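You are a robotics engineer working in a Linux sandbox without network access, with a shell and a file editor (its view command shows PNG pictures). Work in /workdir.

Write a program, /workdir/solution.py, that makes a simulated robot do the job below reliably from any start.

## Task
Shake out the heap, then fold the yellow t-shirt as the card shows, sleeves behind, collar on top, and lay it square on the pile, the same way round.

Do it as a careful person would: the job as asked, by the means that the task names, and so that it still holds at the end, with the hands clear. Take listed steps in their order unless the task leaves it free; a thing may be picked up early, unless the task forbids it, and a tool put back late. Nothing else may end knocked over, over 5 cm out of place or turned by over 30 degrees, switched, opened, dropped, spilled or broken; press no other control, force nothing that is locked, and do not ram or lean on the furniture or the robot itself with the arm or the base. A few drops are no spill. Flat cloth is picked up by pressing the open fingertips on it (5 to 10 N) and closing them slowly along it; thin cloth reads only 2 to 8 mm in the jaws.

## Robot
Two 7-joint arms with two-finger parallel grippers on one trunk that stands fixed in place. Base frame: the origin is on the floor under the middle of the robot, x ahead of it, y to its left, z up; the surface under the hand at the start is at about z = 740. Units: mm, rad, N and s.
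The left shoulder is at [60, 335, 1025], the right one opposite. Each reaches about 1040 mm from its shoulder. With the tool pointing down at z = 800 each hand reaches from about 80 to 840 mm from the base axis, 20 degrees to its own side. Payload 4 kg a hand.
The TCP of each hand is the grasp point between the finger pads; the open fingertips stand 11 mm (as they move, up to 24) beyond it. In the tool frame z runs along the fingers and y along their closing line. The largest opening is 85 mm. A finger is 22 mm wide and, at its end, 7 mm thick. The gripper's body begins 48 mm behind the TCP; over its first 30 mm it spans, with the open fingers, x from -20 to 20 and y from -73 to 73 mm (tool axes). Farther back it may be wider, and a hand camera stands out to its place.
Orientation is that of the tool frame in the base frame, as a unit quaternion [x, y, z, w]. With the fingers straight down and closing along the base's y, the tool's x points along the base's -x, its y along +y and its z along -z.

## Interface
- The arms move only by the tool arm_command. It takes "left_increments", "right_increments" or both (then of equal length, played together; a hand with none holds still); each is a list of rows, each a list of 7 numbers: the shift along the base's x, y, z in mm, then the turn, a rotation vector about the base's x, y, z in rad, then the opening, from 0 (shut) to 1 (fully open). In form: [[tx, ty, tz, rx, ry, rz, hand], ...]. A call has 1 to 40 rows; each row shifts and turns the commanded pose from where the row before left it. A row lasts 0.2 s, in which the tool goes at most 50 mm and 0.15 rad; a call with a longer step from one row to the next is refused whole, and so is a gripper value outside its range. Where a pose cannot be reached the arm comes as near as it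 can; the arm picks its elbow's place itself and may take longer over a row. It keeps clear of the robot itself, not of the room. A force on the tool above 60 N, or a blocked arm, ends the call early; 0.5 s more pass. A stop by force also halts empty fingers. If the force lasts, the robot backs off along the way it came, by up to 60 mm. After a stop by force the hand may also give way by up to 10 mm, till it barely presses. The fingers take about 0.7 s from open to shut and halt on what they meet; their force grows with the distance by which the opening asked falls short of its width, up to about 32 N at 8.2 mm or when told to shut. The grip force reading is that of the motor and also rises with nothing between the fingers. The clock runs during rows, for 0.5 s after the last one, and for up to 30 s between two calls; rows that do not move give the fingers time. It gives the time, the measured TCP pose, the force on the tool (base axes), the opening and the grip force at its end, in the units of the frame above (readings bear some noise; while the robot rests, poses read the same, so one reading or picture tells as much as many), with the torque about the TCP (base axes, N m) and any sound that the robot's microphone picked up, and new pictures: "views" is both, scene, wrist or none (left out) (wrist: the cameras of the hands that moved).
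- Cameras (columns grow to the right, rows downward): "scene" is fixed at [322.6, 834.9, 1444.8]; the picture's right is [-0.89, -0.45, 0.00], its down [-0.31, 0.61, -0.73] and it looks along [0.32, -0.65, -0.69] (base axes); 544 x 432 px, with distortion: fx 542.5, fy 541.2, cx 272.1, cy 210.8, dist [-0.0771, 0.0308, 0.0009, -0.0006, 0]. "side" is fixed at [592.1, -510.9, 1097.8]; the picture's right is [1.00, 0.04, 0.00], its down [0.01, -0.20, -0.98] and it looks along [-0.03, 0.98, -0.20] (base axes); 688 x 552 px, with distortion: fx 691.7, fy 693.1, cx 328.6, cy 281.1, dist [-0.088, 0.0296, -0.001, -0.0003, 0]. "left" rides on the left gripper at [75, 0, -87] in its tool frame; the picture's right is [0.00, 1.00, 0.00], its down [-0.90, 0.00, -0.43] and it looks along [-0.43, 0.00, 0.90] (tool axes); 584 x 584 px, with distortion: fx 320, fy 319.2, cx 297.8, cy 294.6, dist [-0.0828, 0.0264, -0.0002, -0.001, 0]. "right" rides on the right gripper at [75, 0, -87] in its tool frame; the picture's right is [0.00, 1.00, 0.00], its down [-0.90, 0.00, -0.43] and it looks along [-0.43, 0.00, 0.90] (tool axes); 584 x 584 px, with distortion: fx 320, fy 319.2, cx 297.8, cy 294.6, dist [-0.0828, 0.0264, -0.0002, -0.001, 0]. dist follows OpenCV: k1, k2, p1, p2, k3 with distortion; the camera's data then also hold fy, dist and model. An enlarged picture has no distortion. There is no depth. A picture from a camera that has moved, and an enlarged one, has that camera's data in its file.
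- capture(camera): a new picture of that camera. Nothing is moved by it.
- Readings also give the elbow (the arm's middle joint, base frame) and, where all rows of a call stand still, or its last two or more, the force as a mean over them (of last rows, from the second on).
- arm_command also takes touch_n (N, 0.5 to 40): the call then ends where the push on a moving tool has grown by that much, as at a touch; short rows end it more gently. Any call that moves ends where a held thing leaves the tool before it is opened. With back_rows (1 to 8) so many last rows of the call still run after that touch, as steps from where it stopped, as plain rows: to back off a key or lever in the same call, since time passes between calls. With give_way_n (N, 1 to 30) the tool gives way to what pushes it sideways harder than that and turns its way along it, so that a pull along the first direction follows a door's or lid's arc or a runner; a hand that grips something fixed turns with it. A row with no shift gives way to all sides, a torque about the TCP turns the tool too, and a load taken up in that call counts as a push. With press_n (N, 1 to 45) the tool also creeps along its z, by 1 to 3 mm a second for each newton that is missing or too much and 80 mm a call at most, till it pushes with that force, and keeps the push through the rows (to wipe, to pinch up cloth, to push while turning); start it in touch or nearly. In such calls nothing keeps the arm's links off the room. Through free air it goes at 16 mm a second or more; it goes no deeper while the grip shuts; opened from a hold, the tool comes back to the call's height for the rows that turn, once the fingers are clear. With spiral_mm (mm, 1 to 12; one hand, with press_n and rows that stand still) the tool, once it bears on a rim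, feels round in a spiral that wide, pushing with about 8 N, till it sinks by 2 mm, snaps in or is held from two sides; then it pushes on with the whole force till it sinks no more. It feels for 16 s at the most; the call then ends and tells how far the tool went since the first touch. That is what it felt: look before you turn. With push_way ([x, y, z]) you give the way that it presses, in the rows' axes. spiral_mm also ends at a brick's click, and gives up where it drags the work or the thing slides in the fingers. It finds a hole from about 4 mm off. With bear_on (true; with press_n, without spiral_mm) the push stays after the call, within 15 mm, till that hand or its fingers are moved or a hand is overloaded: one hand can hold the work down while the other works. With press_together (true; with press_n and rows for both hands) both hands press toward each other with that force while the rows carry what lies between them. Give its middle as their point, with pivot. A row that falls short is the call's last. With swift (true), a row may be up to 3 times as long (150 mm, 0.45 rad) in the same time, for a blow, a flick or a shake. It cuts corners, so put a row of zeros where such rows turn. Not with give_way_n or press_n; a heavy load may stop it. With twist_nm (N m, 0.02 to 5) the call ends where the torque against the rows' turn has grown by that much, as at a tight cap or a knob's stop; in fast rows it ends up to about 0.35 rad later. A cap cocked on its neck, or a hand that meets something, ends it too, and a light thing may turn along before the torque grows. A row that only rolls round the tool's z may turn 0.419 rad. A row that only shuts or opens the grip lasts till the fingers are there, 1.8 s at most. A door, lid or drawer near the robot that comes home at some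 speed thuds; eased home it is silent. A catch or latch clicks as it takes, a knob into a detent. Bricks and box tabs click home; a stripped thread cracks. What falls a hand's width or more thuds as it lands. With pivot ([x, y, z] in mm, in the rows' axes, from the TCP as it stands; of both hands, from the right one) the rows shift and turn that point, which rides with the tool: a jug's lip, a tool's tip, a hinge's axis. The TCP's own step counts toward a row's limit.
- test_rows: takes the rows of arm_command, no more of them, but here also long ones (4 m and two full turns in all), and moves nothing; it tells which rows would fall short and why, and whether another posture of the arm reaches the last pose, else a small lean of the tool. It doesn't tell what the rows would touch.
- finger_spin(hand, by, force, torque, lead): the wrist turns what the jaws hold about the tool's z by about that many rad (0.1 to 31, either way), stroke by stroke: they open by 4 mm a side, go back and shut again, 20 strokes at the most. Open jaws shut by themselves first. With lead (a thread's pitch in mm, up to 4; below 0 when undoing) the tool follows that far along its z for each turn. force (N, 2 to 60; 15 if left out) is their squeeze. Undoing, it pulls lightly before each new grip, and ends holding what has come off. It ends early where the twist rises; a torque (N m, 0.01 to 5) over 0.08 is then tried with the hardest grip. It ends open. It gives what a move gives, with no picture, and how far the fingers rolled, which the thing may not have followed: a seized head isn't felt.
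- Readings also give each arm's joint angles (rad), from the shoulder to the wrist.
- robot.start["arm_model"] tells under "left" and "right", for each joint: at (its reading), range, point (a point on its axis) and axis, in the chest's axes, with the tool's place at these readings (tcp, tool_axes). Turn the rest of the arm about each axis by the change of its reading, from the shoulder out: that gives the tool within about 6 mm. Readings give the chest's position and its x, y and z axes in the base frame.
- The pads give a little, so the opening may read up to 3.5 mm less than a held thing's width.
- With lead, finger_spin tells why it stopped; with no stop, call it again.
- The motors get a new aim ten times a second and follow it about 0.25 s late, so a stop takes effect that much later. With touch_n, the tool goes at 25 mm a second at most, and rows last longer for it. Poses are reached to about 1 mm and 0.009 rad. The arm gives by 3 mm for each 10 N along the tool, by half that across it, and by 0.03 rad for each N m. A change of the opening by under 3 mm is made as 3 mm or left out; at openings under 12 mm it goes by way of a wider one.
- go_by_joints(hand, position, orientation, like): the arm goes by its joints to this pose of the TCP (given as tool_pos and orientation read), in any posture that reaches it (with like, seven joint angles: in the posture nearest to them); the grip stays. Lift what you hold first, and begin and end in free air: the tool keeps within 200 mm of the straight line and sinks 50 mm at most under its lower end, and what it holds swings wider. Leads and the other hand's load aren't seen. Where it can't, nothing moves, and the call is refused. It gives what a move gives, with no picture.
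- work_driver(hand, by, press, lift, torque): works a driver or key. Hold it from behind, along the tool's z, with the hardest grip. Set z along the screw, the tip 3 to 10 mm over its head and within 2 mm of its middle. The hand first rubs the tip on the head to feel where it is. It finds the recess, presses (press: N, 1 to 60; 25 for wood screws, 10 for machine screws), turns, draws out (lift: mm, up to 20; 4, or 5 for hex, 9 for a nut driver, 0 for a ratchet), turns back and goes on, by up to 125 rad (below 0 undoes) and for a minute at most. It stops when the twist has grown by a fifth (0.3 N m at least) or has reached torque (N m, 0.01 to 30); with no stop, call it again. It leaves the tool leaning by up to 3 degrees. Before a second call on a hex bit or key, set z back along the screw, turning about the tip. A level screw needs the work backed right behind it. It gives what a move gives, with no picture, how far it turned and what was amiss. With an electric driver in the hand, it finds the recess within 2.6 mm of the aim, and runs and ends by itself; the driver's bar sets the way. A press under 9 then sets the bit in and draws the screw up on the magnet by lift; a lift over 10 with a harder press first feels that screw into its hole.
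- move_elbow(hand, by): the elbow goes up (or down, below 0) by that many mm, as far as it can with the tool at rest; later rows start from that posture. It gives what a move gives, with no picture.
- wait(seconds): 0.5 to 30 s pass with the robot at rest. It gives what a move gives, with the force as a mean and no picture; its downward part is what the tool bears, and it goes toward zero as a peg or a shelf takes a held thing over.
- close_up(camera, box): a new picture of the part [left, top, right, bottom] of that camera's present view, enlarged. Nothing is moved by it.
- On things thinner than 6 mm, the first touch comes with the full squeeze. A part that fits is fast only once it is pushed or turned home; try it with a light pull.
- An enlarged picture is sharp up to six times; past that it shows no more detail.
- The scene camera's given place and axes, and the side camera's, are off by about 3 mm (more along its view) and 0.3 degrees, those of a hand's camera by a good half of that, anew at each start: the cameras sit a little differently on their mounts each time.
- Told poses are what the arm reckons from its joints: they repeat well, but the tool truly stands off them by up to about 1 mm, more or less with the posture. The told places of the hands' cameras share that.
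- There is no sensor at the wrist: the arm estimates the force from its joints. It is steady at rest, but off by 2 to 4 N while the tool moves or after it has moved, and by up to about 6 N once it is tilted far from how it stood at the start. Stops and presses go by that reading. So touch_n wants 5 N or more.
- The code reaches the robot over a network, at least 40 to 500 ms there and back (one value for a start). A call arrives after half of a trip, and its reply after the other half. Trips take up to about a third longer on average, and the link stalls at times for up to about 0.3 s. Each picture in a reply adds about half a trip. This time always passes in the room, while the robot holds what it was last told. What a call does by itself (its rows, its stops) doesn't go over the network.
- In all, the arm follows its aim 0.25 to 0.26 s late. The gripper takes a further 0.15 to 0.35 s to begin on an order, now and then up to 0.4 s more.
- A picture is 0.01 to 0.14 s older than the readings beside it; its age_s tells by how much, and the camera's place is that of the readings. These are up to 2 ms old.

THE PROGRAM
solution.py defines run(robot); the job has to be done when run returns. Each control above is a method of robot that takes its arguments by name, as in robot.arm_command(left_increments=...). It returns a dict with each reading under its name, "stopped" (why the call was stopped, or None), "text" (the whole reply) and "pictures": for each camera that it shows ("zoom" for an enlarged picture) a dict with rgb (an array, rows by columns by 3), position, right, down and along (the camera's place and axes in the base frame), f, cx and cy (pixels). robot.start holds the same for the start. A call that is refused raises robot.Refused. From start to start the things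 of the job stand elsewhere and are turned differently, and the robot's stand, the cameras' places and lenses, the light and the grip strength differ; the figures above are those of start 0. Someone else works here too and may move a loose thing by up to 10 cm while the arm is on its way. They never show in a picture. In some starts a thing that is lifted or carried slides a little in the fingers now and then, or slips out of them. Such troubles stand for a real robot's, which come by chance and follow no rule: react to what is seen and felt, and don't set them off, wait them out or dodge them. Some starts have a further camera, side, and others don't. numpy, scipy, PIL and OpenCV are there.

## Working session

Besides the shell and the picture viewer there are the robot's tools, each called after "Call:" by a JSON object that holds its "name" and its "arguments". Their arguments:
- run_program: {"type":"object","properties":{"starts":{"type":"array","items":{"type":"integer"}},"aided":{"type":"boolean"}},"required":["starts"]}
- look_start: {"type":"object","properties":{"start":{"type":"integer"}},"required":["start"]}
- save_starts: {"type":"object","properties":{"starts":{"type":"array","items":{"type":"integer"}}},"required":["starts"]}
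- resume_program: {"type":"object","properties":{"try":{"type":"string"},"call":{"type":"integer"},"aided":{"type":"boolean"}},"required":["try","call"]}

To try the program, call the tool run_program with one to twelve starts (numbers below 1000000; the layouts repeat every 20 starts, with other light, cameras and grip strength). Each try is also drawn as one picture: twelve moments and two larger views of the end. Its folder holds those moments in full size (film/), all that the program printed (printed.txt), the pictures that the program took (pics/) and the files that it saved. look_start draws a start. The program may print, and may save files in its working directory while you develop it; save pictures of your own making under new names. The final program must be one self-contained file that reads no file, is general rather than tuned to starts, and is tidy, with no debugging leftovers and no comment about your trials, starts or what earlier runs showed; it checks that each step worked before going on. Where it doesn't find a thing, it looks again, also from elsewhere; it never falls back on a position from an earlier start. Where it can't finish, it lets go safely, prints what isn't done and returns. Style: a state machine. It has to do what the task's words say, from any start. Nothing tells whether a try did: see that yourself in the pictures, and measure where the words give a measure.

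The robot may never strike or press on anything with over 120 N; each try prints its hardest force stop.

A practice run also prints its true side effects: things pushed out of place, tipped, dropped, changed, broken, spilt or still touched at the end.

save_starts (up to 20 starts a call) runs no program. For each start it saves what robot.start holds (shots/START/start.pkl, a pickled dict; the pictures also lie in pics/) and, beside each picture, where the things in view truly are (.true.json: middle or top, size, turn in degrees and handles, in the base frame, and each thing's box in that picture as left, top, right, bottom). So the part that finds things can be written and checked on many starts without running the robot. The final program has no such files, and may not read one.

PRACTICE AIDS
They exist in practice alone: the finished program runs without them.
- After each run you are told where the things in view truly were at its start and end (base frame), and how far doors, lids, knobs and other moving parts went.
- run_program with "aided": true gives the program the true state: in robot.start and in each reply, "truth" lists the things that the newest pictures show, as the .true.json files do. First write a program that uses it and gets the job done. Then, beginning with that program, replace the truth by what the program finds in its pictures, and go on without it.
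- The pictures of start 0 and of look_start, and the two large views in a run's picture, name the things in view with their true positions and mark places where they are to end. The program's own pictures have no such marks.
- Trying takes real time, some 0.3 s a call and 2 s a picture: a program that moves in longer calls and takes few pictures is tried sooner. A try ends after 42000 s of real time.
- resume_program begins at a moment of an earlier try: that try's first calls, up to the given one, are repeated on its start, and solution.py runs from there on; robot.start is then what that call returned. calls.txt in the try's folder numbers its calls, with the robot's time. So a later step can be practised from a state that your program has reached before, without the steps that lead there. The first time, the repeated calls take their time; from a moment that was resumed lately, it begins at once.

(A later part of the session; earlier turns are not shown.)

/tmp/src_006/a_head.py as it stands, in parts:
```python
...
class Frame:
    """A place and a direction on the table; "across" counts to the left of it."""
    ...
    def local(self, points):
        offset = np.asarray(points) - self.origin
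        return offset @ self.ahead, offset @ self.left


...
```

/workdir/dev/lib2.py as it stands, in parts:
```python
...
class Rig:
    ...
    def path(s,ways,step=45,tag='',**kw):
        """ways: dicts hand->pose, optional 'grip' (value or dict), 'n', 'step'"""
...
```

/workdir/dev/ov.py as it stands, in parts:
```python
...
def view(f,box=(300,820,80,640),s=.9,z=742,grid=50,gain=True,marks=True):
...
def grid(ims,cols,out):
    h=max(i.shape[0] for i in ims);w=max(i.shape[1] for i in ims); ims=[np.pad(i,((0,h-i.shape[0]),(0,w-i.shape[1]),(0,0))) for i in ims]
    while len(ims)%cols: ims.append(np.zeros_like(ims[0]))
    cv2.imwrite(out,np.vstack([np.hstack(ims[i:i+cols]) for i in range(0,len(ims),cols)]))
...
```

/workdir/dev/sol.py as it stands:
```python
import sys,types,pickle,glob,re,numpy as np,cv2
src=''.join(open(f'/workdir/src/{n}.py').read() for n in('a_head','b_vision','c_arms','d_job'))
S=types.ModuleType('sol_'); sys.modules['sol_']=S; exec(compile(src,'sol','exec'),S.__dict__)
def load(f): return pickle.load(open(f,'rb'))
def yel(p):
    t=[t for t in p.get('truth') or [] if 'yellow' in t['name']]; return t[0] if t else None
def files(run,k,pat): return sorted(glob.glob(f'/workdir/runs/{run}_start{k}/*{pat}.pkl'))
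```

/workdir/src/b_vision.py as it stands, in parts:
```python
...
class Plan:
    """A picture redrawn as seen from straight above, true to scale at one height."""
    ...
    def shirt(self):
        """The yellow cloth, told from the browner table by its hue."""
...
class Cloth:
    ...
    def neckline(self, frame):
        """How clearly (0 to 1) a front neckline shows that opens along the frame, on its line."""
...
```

View /workdir/out/a.png

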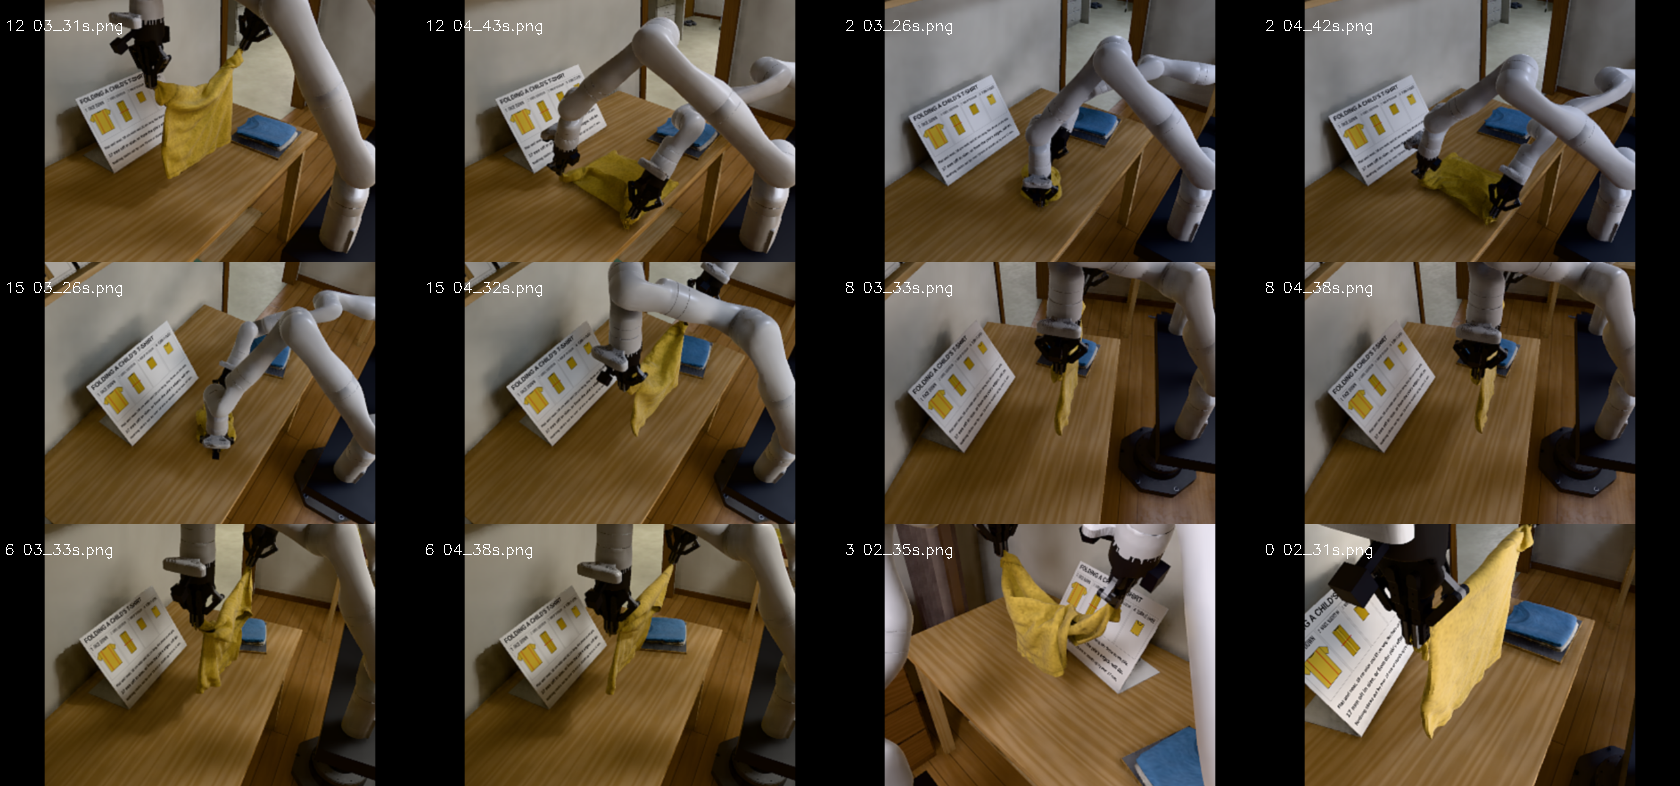

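```bash
cd /workdir && python3 - <<'E'
import sys; sys.path.insert(0,'dev')
from sol import *; import ov
ims=[]
for k in (2,12,8,6,15,3,7,4,9,16,14,0):
    fs=files('009',k,'assess_leftzoom'); L=open(f'runs/009_start{k}/log.txt').read().split('\n')
    hem=eval(re.search(r'hem (\(\[.*?\))',[l for l in L if '     assess' in l][2])[1]); x,y=hem[0]
    ims.append(ov.view(fs[2],(x-90,x+45,y-185,y+185),1.45,745))
    h1=eval(re.search(r'hem (\(\[.*?\))',[l for l in L if '     assess' in l][1])[1]); F=S.Frame(np.array(h1[0],float),h1[1])
    sp=[l for l in L if l.startswith('[spread')][:5]; t=[l for l in L if 'targets' in l][1]
    loc=[np.round(F.local(np.array(eval(m)[:2]))).astype(int).tolist() for m in re.findall(r'[lr]:(\[.*?\])',sp[1])]
    print(k,t[13:],loc,[re.findall(r'w[\d.]+ g\d+',s) for s in (sp[1],sp[4])],re.findall(r'[lr]:(\[.*?\])',sp[4]))
ov.grid(ims,3,'out/a.png')
E
```

```text
2 {'left': [431, 319, 740, 2, 0, 0], 'right': [694, 325, 740, 42, 28, 25]} [[-15, -131], [-16, 132]] [['w3.2 g40', 'w2.8 g40'], ['w3.2 g40', 'w2.8 g39']] ['[783, 458, 750]', '[747, 186, 749]']
12 {'left': [386, 284, 740, 0, 0, 0], 'right': [658, 283, 740, 40, 20, 17]} [[-25, -133], [-24, 137]] [['w4.8 g7', 'w3.6 g29'], ['w3.9 g5', 'w3.1 g28']] ['[756, 520, 751]', '[749, 244, 751]']
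8 {'left': [429, 318, 740, 3, 0, 0], 'right': [694, 328, 740, 43, 28, 26]} [[-22, -131], [-20, 135]] [['w3.1 g40', 'w2.5 g40'], ['w2.8 g40', 'w2.5 g40']] ['[772, 464, 750]', '[727, 193, 749]']
6 {'left': [424, 256, 740, 8, 0, 0], 'right': [690, 295, 740, 48, 21, 24]} [[-14, -132], [-17, 137]] [['w2.7 g22', 'w2.3 g21'], ['w2.3 g22', 'w2.3 g22']] ['[751, 478, 758]', '[743, 202, 754]']
15 {'left': [387, 283, 740, 1, 0, 0], 'right': [652, 285, 740, 41, 20, 17]} [[-24, -133], [-26, 129]] [['w3.6 g21', 'w4.1 g21'], ['w3.2 g21', 'w3.6 g21']] ['[715, 466, 750]', '[716, 192, 750]']
3 {'left': [388, 258, 740, 1, 0, 0], 'right': [662, 261, 740, 41, 18, 16]} [[-22, -137], [-23, 137]] [['w3.2 g36', 'w2.8 g36'], ['w2.8 g36', 'w2.8 g36']] ['[675, 476, 750]', '[678, 202, 751]']
7 {'left': [372, 283, 740, 0, 0, 0], 'right': [641, 281, 740, 40, 18, 15]} [[-23, -134], [-25, 134]] [['w3.2 g41', 'w3.2 g10'], ['w2.8 g41', 'w3.2 g10']] ['[671, 485, 752]', '[673, 210, 751]']
4 {'left': [385, 295, 740, 0, 0, 0], 'right': [647, 292, 740, 40, 20, 17]} [[-25, -134], [-21, 129]] [['w4.0 g30', 'w3.5 g10'], ['w3.5 g30', 'w3.2 g10']] ['[683, 516, 752]', '[685, 242, 749]']
9 {'left': [418, 261, 740, 8, 0, 0], 'right': [685, 300, 740, 48, 21, 24]} [[-23, -133], [-23, 136]] [['w2.5 g34', 'w2.5 g34'], ['w2.5 g33', 'w2.5 g34']] ['[744, 472, 750]', '[753, 198, 752]']
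16 {'left': [417, 263, 740, 6, 0, 0], 'right': [684, 293, 740, 46, 22, 23]} [[-22, -132], [-22, 134]] [['w2.9 g44', 'w2.9 g44'], ['w2.9 g45', 'w2.9 g45']] ['[765, 510, 748]', '[757, 238, 749]']
14 {'left': [701, 319, 740, -1, 0, 0], 'right': [432, 328, 740, -1, 20, 0]} [[-5, 135], [-11, -135]] [['w3.2 g45', 'w4.0 g16'], ['w3.2 g43', 'w4.0 g15']] ['[735, 484, 748]', '[718, 212, 749]']
0 {'left': [691, 312, 740, 0, 0, 0], 'right': [428, 318, 740, 0, 14, 0]} [[-7, 133], [-14, -137]] [['w4.4 g8', 'w3.2 g32'], ['w4.0 g7', 'w2.9 g32']] ['[713, 514, 748]', '[716, 240, 750]']
```

View /workdir/out/a.png

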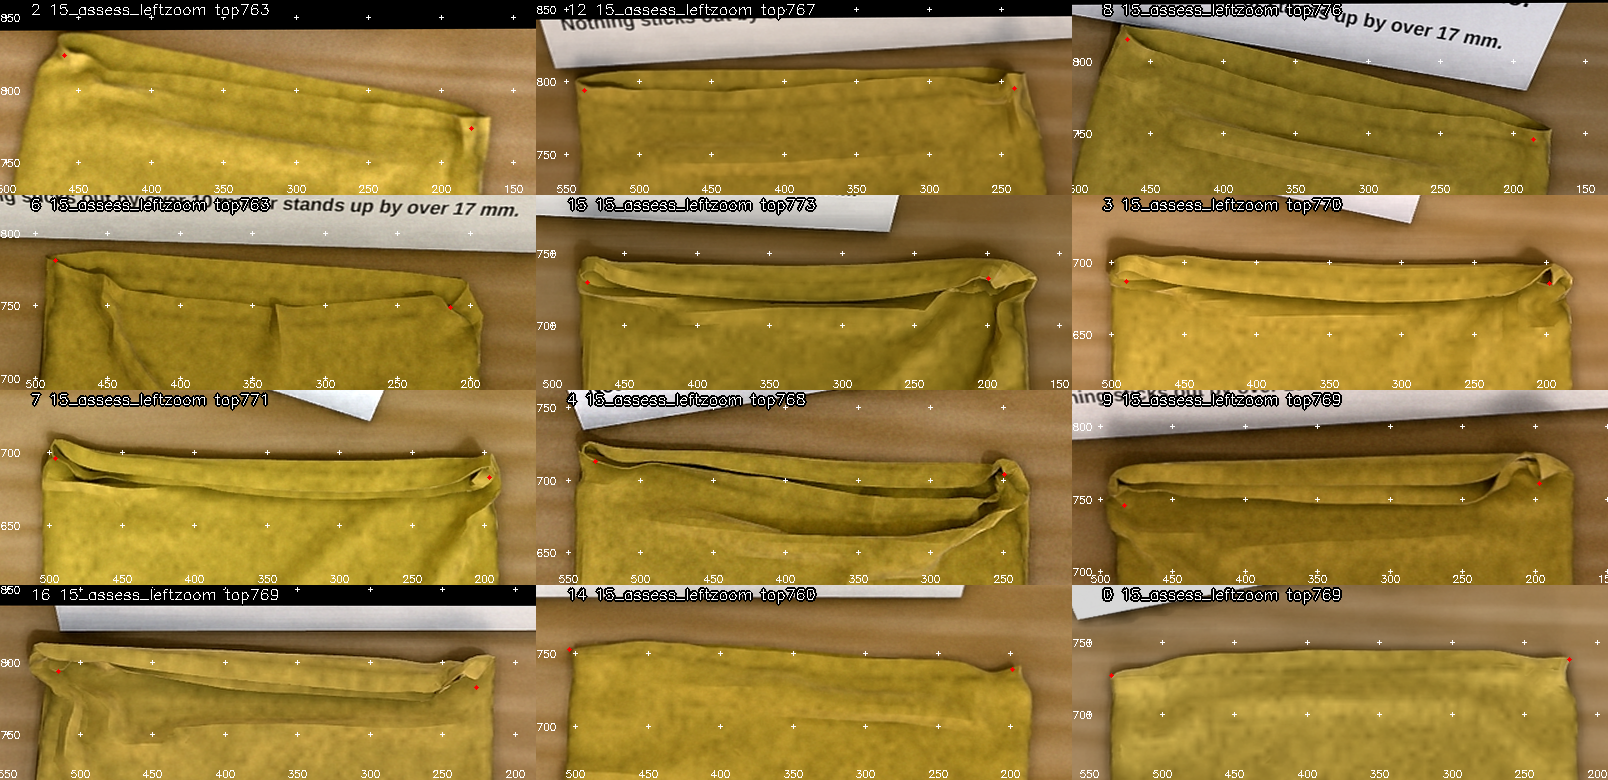

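```bash
cd /workdir && python3 - <<'E'
import sys; sys.path.insert(0,'dev')
from sol import *; import ov
ims=[]
for k in (2,12,8,15,3,7,4,6,9,16,14,0):
    fs=files('009',k,'assess_leftzoom'); p=load(fs[2]); c=S.Plan(p,742).shirt(); hem=c.hem(); n=yel(p)['neck']
    print(k,round(c.neckline(S.Frame(hem.origin,hem.angle+180)),2),round(c.neckline(hem),2),'len',round(-hem.local(c.outline)[0].min()),n)
    x,y=int(n[0]),int(n[1]); ims.append(ov.view(fs[2],(x-50,x+110,y-130,y+130),1.5,742,marks=False))
ov.grid(ims,4,'out/a.png')
E
```

```text
2 0.69 0.15 len 443 [394.0, 402.0, 742.0]
12 0.73 0.21 len 447 [381.0, 378.0, 742.0]
8 0.86 0.29 len 447 [377.0, 422.0, 742.0]
15 0.87 0.24 len 408 [352.0, 308.0, 742.0]
3 0.26 0.12 len 376 [330.0, 343.0, 702.0]
7 0.18 0.1 len 369 [332.0, 342.0, 695.0]
4 0.26 0.35 len 395 [332.0, 391.0, 707.0]
6 0.4 0.27 len 449 [344.0, 371.0, 745.0]
9 0.32 0.28 len 425 [364.0, 320.0, 743.0]
16 0.33 0.29 len 417 [396.0, 378.0, 742.0]
14 0.1 0.18 len 430 [339.0, 352.0, 742.0]
0 0.07 0.08 len 433 [327.0, 368.0, 727.0]
```

View /workdir/out/a.png

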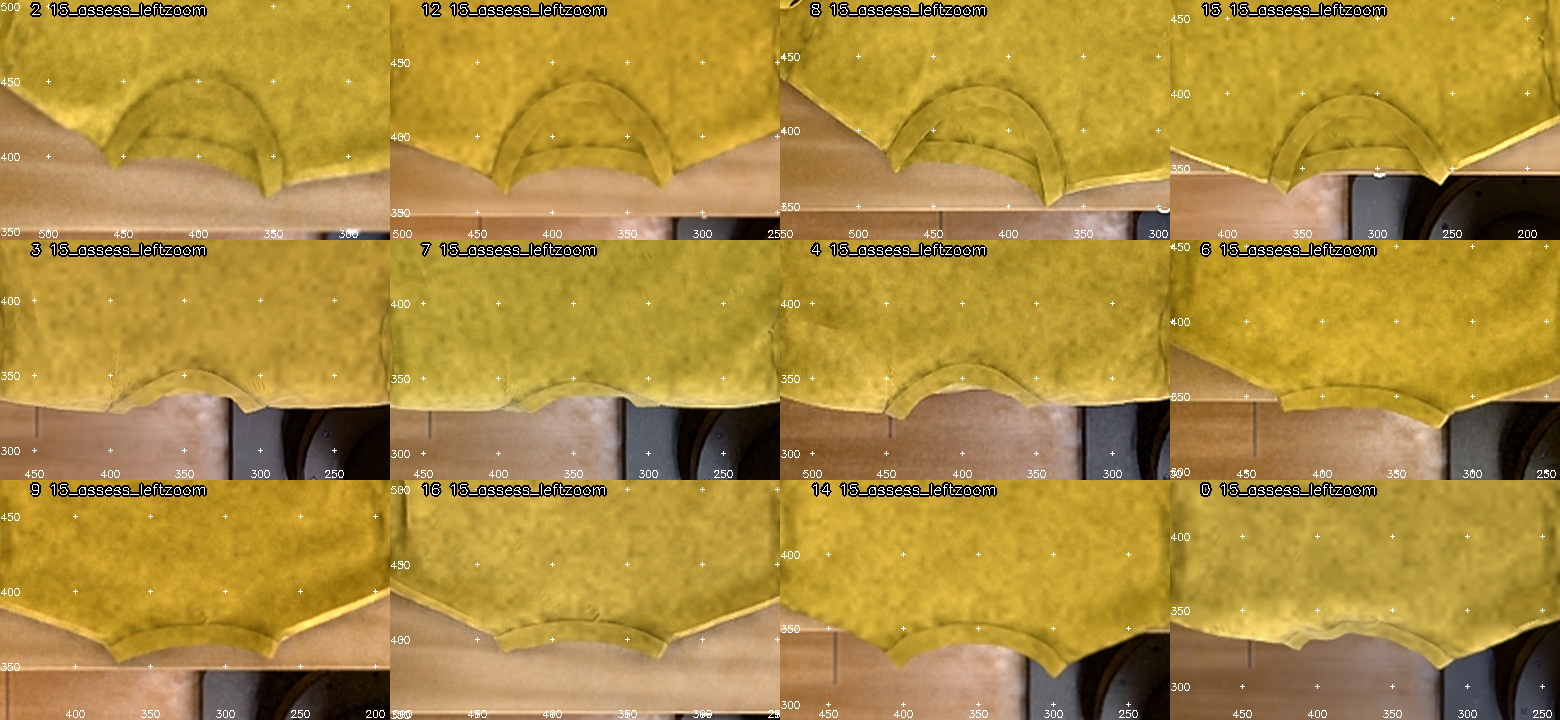

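```bash
cd /workdir && wc -l src/*.py dev/*.py && cat src/a_head.py src/b_vision.py
```

```text
    77 src/a_head.py
   184 src/b_vision.py
   204 src/c_arms.py
   513 src/d_job.py
    33 dev/cam.py
    18 dev/dry3.py
    47 dev/exp5.py
    58 dev/exp6.py
    41 dev/exp_base.py
     4 dev/exp_t.py
    48 dev/fake.py
    92 dev/fake2.py
    14 dev/lg.py
    55 dev/lib0.py
    81 dev/lib1.py
   122 dev/lib2.py
    17 dev/mont.py
    34 dev/ov.py
    20 dev/p1.py
    59 dev/p2.py
   179 dev/p3.py
    13 dev/raw.py
    18 dev/sheet.py
     7 dev/sol.py
    21 dev/t_seg.py
    18 dev/t_side.py
    26 dev/t_vis.py
    11 dev/v.py
    12 dev/w.py
  2026 total
"""Shake out a heaped t-shirt, fold it as the card shows and lay it on the pile.

Lengths are in mm and angles in degrees, in the robot's base frame.
"""
import enum
import itertools
import math
from dataclasses import dataclass

import cv2
import numpy as np
from scipy import ndimage, signal
from scipy.spatial.transform import Rotation

HANDS = ("left", "right")
UP = np.array([0.0, 0.0, 1.0])
TABLE = 740.0

# The shirt lying flat, and the folded size and tolerance that the card gives.
SHIRT_LENGTH, SHIRT_WIDTH = 440.0, 320.0
SLEEVE_TIP = (90.0, 245.0)          # below the top, and out from the middle
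FOLDED_LENGTH, FOLDED_WIDTH = 220.0, 180.0
TOLERANCE = 17.0


# ---------------------------------------------------------------- geometry

def unit(angle):
    return np.array([math.cos(math.radians(angle)), math.sin(math.radians(angle))])


def heading(vector):
    return math.degrees(math.atan2(vector[1], vector[0]))


def wrap(angle, period=360.0):
    return (angle + period / 2) % period - period / 2


def norm(vector):
    return float(np.linalg.norm(vector))


@dataclass
class Frame:
    """A place and a direction on the table; "across" counts to the left of it."""
    origin: np.ndarray
    angle: float

    @property
    def ahead(self):
        return unit(self.angle)

    @property
    def left(self):
        return unit(self.angle + 90)

    def at(self, along, across=0.0):
        return self.origin + self.ahead * along + self.left * across

    def local(self, points):
        offset = np.asarray(points) - self.origin
        return offset @ self.ahead, offset @ self.left


@dataclass
class Box(Frame):
    """A rectangle about its middle, with its length along the direction."""
    length: float
    width: float

    def distance(self, points):
        along, across = self.local(points)
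        return np.hypot(np.maximum(abs(along) - self.length / 2, 0),
                        np.maximum(abs(across) - self.width / 2, 0))


# ------------------------------------------------------------------ vision

PLAN_ORIGIN = np.array([150.0, -350.0])     # plan views: rows are x, columns y, 1 mm each
PLAN_SHAPE = (850, 1350)


def project(picture, points):
    offset = np.asarray(points, np.float32) - np.float32(picture["position"])
    depth = np.maximum(offset @ np.float32(picture["along"]), 1.0)
    u = offset @ np.float32(picture["right"]) / depth
    v = offset @ np.float32(picture["down"]) / depth
    if picture.get("dist") is not None:
        k1, k2, p1, p2 = (float(k) for k in picture["dist"][:4])
        r2 = np.minimum(u * u + v * v, 3.0)
        gain = 1 + k1 * r2 + k2 * r2 * r2
        u, v = (u * gain + 2 * p1 * u * v + p2 * (r2 + 2 * u * u),
                v * gain + p1 * (r2 + 2 * v * v) + 2 * p2 * u * v)
    pixels = [picture["f"] * u + picture["cx"], picture.get("fy", picture["f"]) * v + picture["cy"]]
    return np.stack(pixels, -1).astype(np.float32)


def largest_patch(mask):
    """The mask's largest patch, without specks and holes."""
    mask = cv2.morphologyEx(mask.astype(np.uint8), cv2.MORPH_OPEN, np.ones((3, 3), np.uint8))
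    contours, _ = cv2.findContours(mask, cv2.RETR_EXTERNAL, cv2.CHAIN_APPROX_NONE)
    patch = np.zeros_like(mask)
    if contours:
        cv2.drawContours(patch, [max(contours, key=cv2.contourArea)], -1, 1, -1)
    return patch


def outline_of(mask):
    contours, _ = cv2.findContours(mask, cv2.RETR_EXTERNAL, cv2.CHAIN_APPROX_NONE)
    return max(contours, key=len)[:, 0, ::-1] + PLAN_ORIGIN


def disc(radius):
    return cv2.getStructuringElement(cv2.MORPH_ELLIPSE, (2 * radius + 1,) * 2)


class Plan:
    """A picture redrawn as seen from straight above, true to scale at one height."""

    def __init__(self, picture, height):
        rows, columns = np.indices(PLAN_SHAPE, np.float32)
        points = np.dstack([rows + PLAN_ORIGIN[0], columns + PLAN_ORIGIN[1], rows * 0 + height])
        self.rgb = cv2.remap(np.float32(picture["rgb"]), project(picture, points), None,
                             cv2.INTER_LINEAR)
        red, green, blue = np.moveaxis(cv2.GaussianBlur(self.rgb, (0, 0), 1.3), -1, 0)
        self.brightness = (red + green + blue) / 3
        self.hue = (green - blue) / np.maximum(red - blue, 10)
        self.warmth = (red - blue) / np.maximum(np.maximum(red, blue), 20)
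        self.warm = (self.warmth > 0.3) & (red > 25)

    def wood(self, channel):
        return float(np.percentile(channel[self.warm], 25)) if self.warm.any() else 0.5

    def shirt(self):
        """The yellow cloth, told from the browner table by its hue."""
        wood = self.wood(self.hue)
        yellow = self.hue[self.warm & (self.hue > wood + 0.12)]
        if len(yellow) < 4000:
            return None
        mask = largest_patch(self.warm & (self.hue > (wood + 0.02 + np.median(yellow)) / 2))
        return Cloth(mask, self.rgb) if mask.sum() > 8000 else None

    def pile_top(self):
        mask = largest_patch((self.warmth < -0.25) & (self.brightness > 20))
        return Cloth(mask, self.rgb) if mask.sum() > 15000 else None

    def card(self):
        """Outline points of the white card; those nearest the robot are its foot."""
        pale = (abs(self.warmth) < 0.6 * self.wood(self.warmth))
        pale &= self.brightness > 1.3 * self.wood(self.brightness)
        pale[:int(600 - PLAN_ORIGIN[0])] = False
        mask = largest_patch(cv2.morphologyEx(pale.astype(np.uint8), cv2.MORPH_CLOSE, disc(3)))
        return outline_of(mask)[::4] if mask.sum() > 1500 else None

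    def table_edge(self):
        """The x of the table's near edge: the strongest step that runs all along y."""
        first, last = (int(x - PLAN_ORIGIN[0]) for x in (270, 440))
        columns = slice(int(150 - PLAN_ORIGIN[1]), int(750 - PLAN_ORIGIN[1]))
        colour = np.dstack([self.hue * 3, self.warmth, np.log(self.brightness + 5)])
        colour = ndimage.uniform_filter1d(colour[first - 2:last + 2, columns], 15, axis=1)
        steps = np.median(np.linalg.norm(colour[4:] - colour[:-4], axis=2), axis=1)
        return PLAN_ORIGIN[0] + first + float(np.argmax(steps))


class Cloth:
    """The silhouette of a garment in a plan view, and what can be read from it."""

    def __init__(self, mask, rgb):
        self.mask, self.rgb = mask, rgb
        self.outline = outline_of(mask)
        self.points = np.argwhere(mask[::4, ::4]) * 4 + PLAN_ORIGIN
        self.middle = self.points.mean(0)
        self.area = float(mask.sum())

    def rounded(self, radius):
        """The outline without tips too slim for a fingertip."""
        return outline_of(largest_patch(cv2.morphologyEx(self.mask, cv2.MORPH_OPEN, disc(radius))))

    def sides(self, frame, stations):
        """Rows of the right and the left edge at these distances along the frame."""
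        along, across = frame.local(self.outline)
        slices = [across[abs(along - station) < 3] for station in stations]
        return np.array([(s.min(), s.max()) if len(s) else (0.0, 0.0) for s in slices])

    def ends(self, frame, across, band=9.0):
        """The rear and the front edge on the line that far to the left of the frame."""
        along, lateral = frame.local(self.outline)
        near = along[abs(lateral - across) < band]
        near = near if len(near) else along
        return np.median(near[near < near.min() + 12]), np.median(near[near > near.max() - 12])

    def grip_points(self, frame, station, inset, margin):
        """A left and a right point on the front edge, within the width at that station."""
        right, left = self.sides(frame, [station])[0]
        middle, half = (left + right) / 2, max((left - right) / 2 - margin, 56)
        return [frame.at(self.ends(frame, across)[1] - inset, across) for across in (middle + half, middle - half)]

    def box(self, about):
        """The smallest rectangle round the garment, pointing nearest to that angle."""
        centre, size, angle = cv2.minAreaRect(np.float32(self.outline))
        quarters = round(wrap(about - angle) / 90)
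        length, width = size[::-1] if quarters % 2 else size
        return Box(np.array(centre), wrap(angle + 90 * quarters), length, width)

    def corner_pairs(self):
        """Pairs of corners that stick out, the widest apart first."""
        outline = self.rounded(5)
        hull = cv2.convexHull(np.float32(outline))
        corners = cv2.approxPolyDP(hull, 8, True)[:, 0].astype(float)
        pairs = sorted(itertools.combinations(corners, 2), key=lambda p: -norm(p[0] - p[1]))
        return [pair for pair in pairs if norm(pair[0] - pair[1]) > 150]

    def hem(self):
        """The middle of the hem, facing out, if the shirt's lower part lies open."""
        depth, best = 120.0, (0.0, None)
        for angle in range(0, 360, 2):
            frame = Frame(self.middle, angle)
            along, across = frame.local(self.points)
            front = np.percentile(along, 99) + 2
            across = across[along > front - depth]
            middle = np.percentile(across, [3, 97]).mean()
            inside = np.count_nonzero(abs(across - middle) < SHIRT_WIDTH / 2)
            overlap = inside / (SHIRT_WIDTH * depth / 16 + len(across) - inside)
            if overlap > best[0]:
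                best = (overlap, Frame(frame.at(front, middle), angle))
        overlap, frame = best
        if overlap < 0.86:
            return None
        stations = np.arange(-120.0, 121.0, 20.0)
        slope, front = np.polyfit(stations, [self.ends(frame, s)[1] for s in stations], 1)
        middle = self.sides(frame, [front - 35]).mean()
        return Frame(frame.at(front, middle), wrap(frame.angle - math.degrees(math.atan(slope))))

    def neckline(self, frame):
        """How clearly (0 to 1) a front neckline shows that opens along the frame, on its line."""
        low, high = (np.int32(f(self.outline, 0) - PLAN_ORIGIN) for f in (np.min, np.max))
        window = np.s_[low[0]:high[0] + 1, low[1]:high[1] + 1]
        light = np.log(self.rgb[window][..., :2].sum(-1) + 8)
        inner = cv2.erode(self.mask, disc(4))[window]
        xx, xy, yy = (ndimage.gaussian_filter(light, 1.6, order=o) for o in ((2, 0), (1, 1), (0, 2)))
        grain = np.median(abs(xx + yy)[inner > 0])
        seams = {}
        for angle in round(frame.angle) + np.arange(110, 251, 5):
            c, s = unit(angle)
            dark = (c * c * xx + 2 * c * s * xy + s * s * yy) / grain
            seams[angle] = np.pad(ndimage.maximum_filter(np.clip(dark / 3 - 0.5, 0, 1) * inner, 5), 80)
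        height, width = light.shape
        centres = np.dstack(np.indices(light.shape)) + low + PLAN_ORIGIN
        near_line = abs(frame.local(centres)[1]) < 45
        best = 0.0
        for radius in (52, 56, 60, 64, 68):
            arc = []
            for angle, seam in seams.items():
                row, column = np.int32(np.round(unit(angle) * radius)) + 80
                arc.append(seam[row:row + height, column:column + width][near_line])
            thirds = [part.mean(0) for part in np.array_split(np.array(arc), 3)]
            best = max(best, float(np.min(thirds, 0).max(initial=0)))
        return best
```

```bash
cd /workdir && cat src/c_arms.py
```

```text
# -------------------------------------------------------------------- arms
# A pose is [x, y, z, yaw, lean x, lean y] of the shut fingertips. The hand's camera stands
# on the side of the yaw, the jaws close across it, and the fingers point toward the lean.

SHOULDERS = {"left": np.array([60.0, 335.0, 1025.0]), "right": np.array([60.0, -335.0, 1025.0])}
UPPER_ARM, FOREARM, WRIST_TO_TIP = 420.8, 314.4, 331.5
TCP_TO_TIP = 22.0
FULL_OPENING = 85.0


class Trouble(Exception):
    """A step didn't go as meant; the hands may still hold cloth."""


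def pose(point, z, yaw, lean=(0.0, 0.0)):
    return np.array([point[0], point[1], z, yaw, lean[0], lean[1]], float)


def shifted(target, sideways=(0.0, 0.0), up=0.0):
    return target + pose(sideways, up, 0.0)


def tilt_of(lean):
    return Rotation.from_rotvec([lean[1], -lean[0], 0.0], degrees=True)


def rotation_of(target):
    return tilt_of(target[4:]) * Rotation.from_euler("ZX", [target[3], 180], degrees=True)


def bearing(hand, point):
    return heading(point[:2] - SHOULDERS[hand][:2])


def reachable(hand, target):
    tilt = math.radians(norm(target[4:]))
    fingers = np.append(unit(heading(target[4:])) * math.sin(tilt), -math.cos(tilt))
    arm = target[:3] - WRIST_TO_TIP * fingers - SHOULDERS[hand]
    length = norm(arm)
    if not 270 < length < 717:
        return False
    line = arm / length
    upward = UP - line * line[2]
    along = (length ** 2 + UPPER_ARM ** 2 - FOREARM ** 2) / (2 * length)
    elbow = along * line + upward / norm(upward) * math.sqrt(max(UPPER_ARM ** 2 - along ** 2, 0))
    return (arm - elbow) @ fingers / FOREARM > math.cos(1.98)


def within_reach(hand, target):
    """The pose, leaning away from the shoulder as much more as the arm needs."""
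    outward = unit(bearing(hand, target))
    for extra in range(80):
        candidate = target + pose((0, 0), 0, 0, outward * extra)
        if reachable(hand, candidate):
            return candidate
    return target


def pinch_pose(hand, point, level, yaw, lean=0.0):
    """The reachable pose nearest to that yaw and lean with both fingertips equally low."""
    options = itertools.product(range(-60, 61, 3), range(-30, 67, 2))
    for turn, tilt in sorted(options, key=lambda o: abs(o[0]) + 0.5 * abs(o[1] - lean)):
        candidate = pose(point, level, yaw + turn, unit(yaw + turn) * tilt)
        if abs(yaw + turn - bearing(hand, point)) < 165 and reachable(hand, shifted(candidate, up=8)):
            return candidate
    raise Trouble(f"the {hand} hand can't reach {np.round(point)}")


def finger_length(opening):
    """How far the fingertips stand beyond the TCP; they swing forward as they close."""
    return math.sqrt(57.1 ** 2 - (opening / 2 - 5.4) ** 2) - 32.4


@dataclass
class Way:
    """Poses that hands go to together, in steps of at most that length."""
    poses: dict
    step: float = 45.0
    opening: float = None


class Arms:
    PRESS = 7.0

    def __init__(self, robot):
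        self.robot = robot
        self.reading = robot.start
        self.opening = {hand: min(robot.start[hand + "_grip_width"], FULL_OPENING) for hand in HANDS}
        self.pose = {}
        self.read_poses(HANDS)

    def measured(self, hand):
        rotation = Rotation.from_quat(self.reading[hand + "_orientation"])
        fingers = rotation.apply(UP)
        tip = np.array(self.reading[hand + "_tool_pos"]) + TCP_TO_TIP * fingers
        lean = unit(heading(fingers)) * math.degrees(math.acos(np.clip(-fingers[2], -1, 1)))
        yaw = heading((tilt_of(lean).inv() * rotation).apply([1, 0, 0]))
        if hand in self.pose:
            near = self.pose[hand][3]
        else:
            roll = math.degrees(self.reading[hand + "_joint angles"][6])
            near = bearing(hand, tip) + (-roll if hand == "left" else roll)
        return pose(tip, tip[2], near + wrap(yaw - near), lean)

    def read_poses(self, hands):
        self.pose.update({hand: self.measured(hand) for hand in hands})

    def send(self, rows, **options):
        for first in range(0, len(next(iter(rows.values()))), 40):
            self.reading = self.robot.arm_command(
                **{hand + "_increments": rows[hand][first:first + 40] for hand in rows}, **options)
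            if self.reading["stopped"]:
                self.read_poses(rows)
                raise Trouble(str(self.reading["stopped"]))

    def rows_to(self, hand, target, count):
        poses = np.linspace(self.pose[hand], target, count + 1)
        rotations = [rotation_of(p) for p in poses]
        places = [p[:3] - TCP_TO_TIP * r.apply(UP) for p, r in zip(poses, rotations)]
        return np.array([[*(places[i + 1] - places[i]), *(rotations[i + 1] * rotations[i].inv()).as_rotvec()]
                         for i in range(count)])

    def move(self, *ways, swift=False):
        rows = {hand: [] for hand in HANDS if any(hand in way.poses for way in ways)}
        limits = np.array([49.5, 0.147]) * (3 if swift else 1)
        for way in ways:
            targets = {hand: way.poses.get(hand, self.pose[hand]) for hand in rows}
            farthest = max(norm(targets[hand][:3] - self.pose[hand][:3]) for hand in rows)
            count = max(math.ceil(farthest / way.step), 1)
            while True:
                parts = {hand: self.rows_to(hand, targets[hand], count) for hand in rows}
                sizes = np.linalg.norm(np.vstack(list(parts.values())).reshape(-1, 2, 3), axis=2)
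                excess = (sizes / limits).max()
                if excess <= 1:
                    break
                count = max(count + 1, int(count * excess))
            for hand in rows:
                if way.opening is not None and hand in way.poses:
                    self.opening[hand] = way.opening
                rows[hand] += [[*map(float, row), self.opening[hand] / FULL_OPENING] for row in parts[hand]]
                self.pose[hand] = np.array(targets[hand], float)
        self.send(rows, **({"swift": True} if swift else {}))
        if any(norm(self.measured(hand)[:3] - self.pose[hand][:3]) > 14 for hand in rows):
            self.reading = self.robot.wait(seconds=0.6)
            self.read_poses(rows)

    def offset(self, hands, sideways=(0.0, 0.0), up=0.0):
        return {hand: within_reach(hand, shifted(self.pose[hand], sideways, up)) for hand in hands}

    def holds(self, hand):
        return self.opening[hand] == 0 and self.reading[hand + "_grip_width"] > 1.0

    def check_hold(self, hands):
        for hand in hands:
            if not self.holds(hand):
                raise Trouble(f"the {hand} hand holds no cloth")

    def tension(self):
        line = self.pose["left"][:3] - self.pose["right"][:3]
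        pull = np.subtract(self.reading["right_wrist_force"], self.reading["left_wrist_force"])
        return float(pull @ line) / norm(line) / 2

    def pinch(self, targets, opening, clearance=100.0):
        """Press the open fingertips on the cloth and shut them; tells whether all hold some."""
        def above(height):
            poses = {}
            for hand, target in targets.items():
                tilt = math.radians(norm(target[4:]))
                lowest = (finger_length(opening) - TCP_TO_TIP) * math.cos(tilt) + 9 * math.sin(tilt)
                poses[hand] = shifted(target, up=height + lowest)
            return poses

        high = {hand: within_reach(hand, target) for hand, target in above(clearance).items()}
        self.move(Way(high, opening=opening), Way(above(30)), Way(above(7), step=12))
        self.read_poses(targets)
        if max(norm(self.pose[hand][:2] - targets[hand][:2]) for hand in targets) > 15:
            raise Trouble("a hand didn't get to the cloth")
        still = [0.0] * 6
        rows = [still + [opening / FULL_OPENING]] * 5 + [still + [0.0]] * 2
        self.opening.update(dict.fromkeys(targets, 0.0))
        self.send(dict.fromkeys(targets, rows), press_n=self.PRESS, push_way=[0, 0, -1])
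        self.read_poses(targets)
        return all(self.holds(hand) for hand in targets)

    def let_go(self, hands, opening, sweep=(0.0, 0.0), rise=0.0):
        """Open, brush the pinched edge flat with a low sweep, and lift clear."""
        self.move(Way(self.offset(hands), opening=opening),
                  Way(self.offset(hands, sweep, rise), step=12),
                  Way(self.offset(hands, sweep, rise + 25), step=25),
                  Way(self.offset(hands, sweep, rise + 100)))

    def picture(self, hand, points=None):
        """A picture from that hand's camera, enlarged on those points if any are given."""
        picture = self.robot.capture(camera=hand)["pictures"][hand]
        if points is not None:
            pixels = project(picture, points)
            side = picture["rgb"].shape[0] - 1
            size = min(np.ptp(pixels, axis=0).max(), side)
            corner = np.clip((pixels.min(0) + pixels.max(0) - size) / 2, 0, side - size)
            box = [int(v) for v in (*corner, *(corner + size))]
            picture = self.robot.close_up(camera=hand, box=box)["pictures"]["zoom"]
        return picture
```

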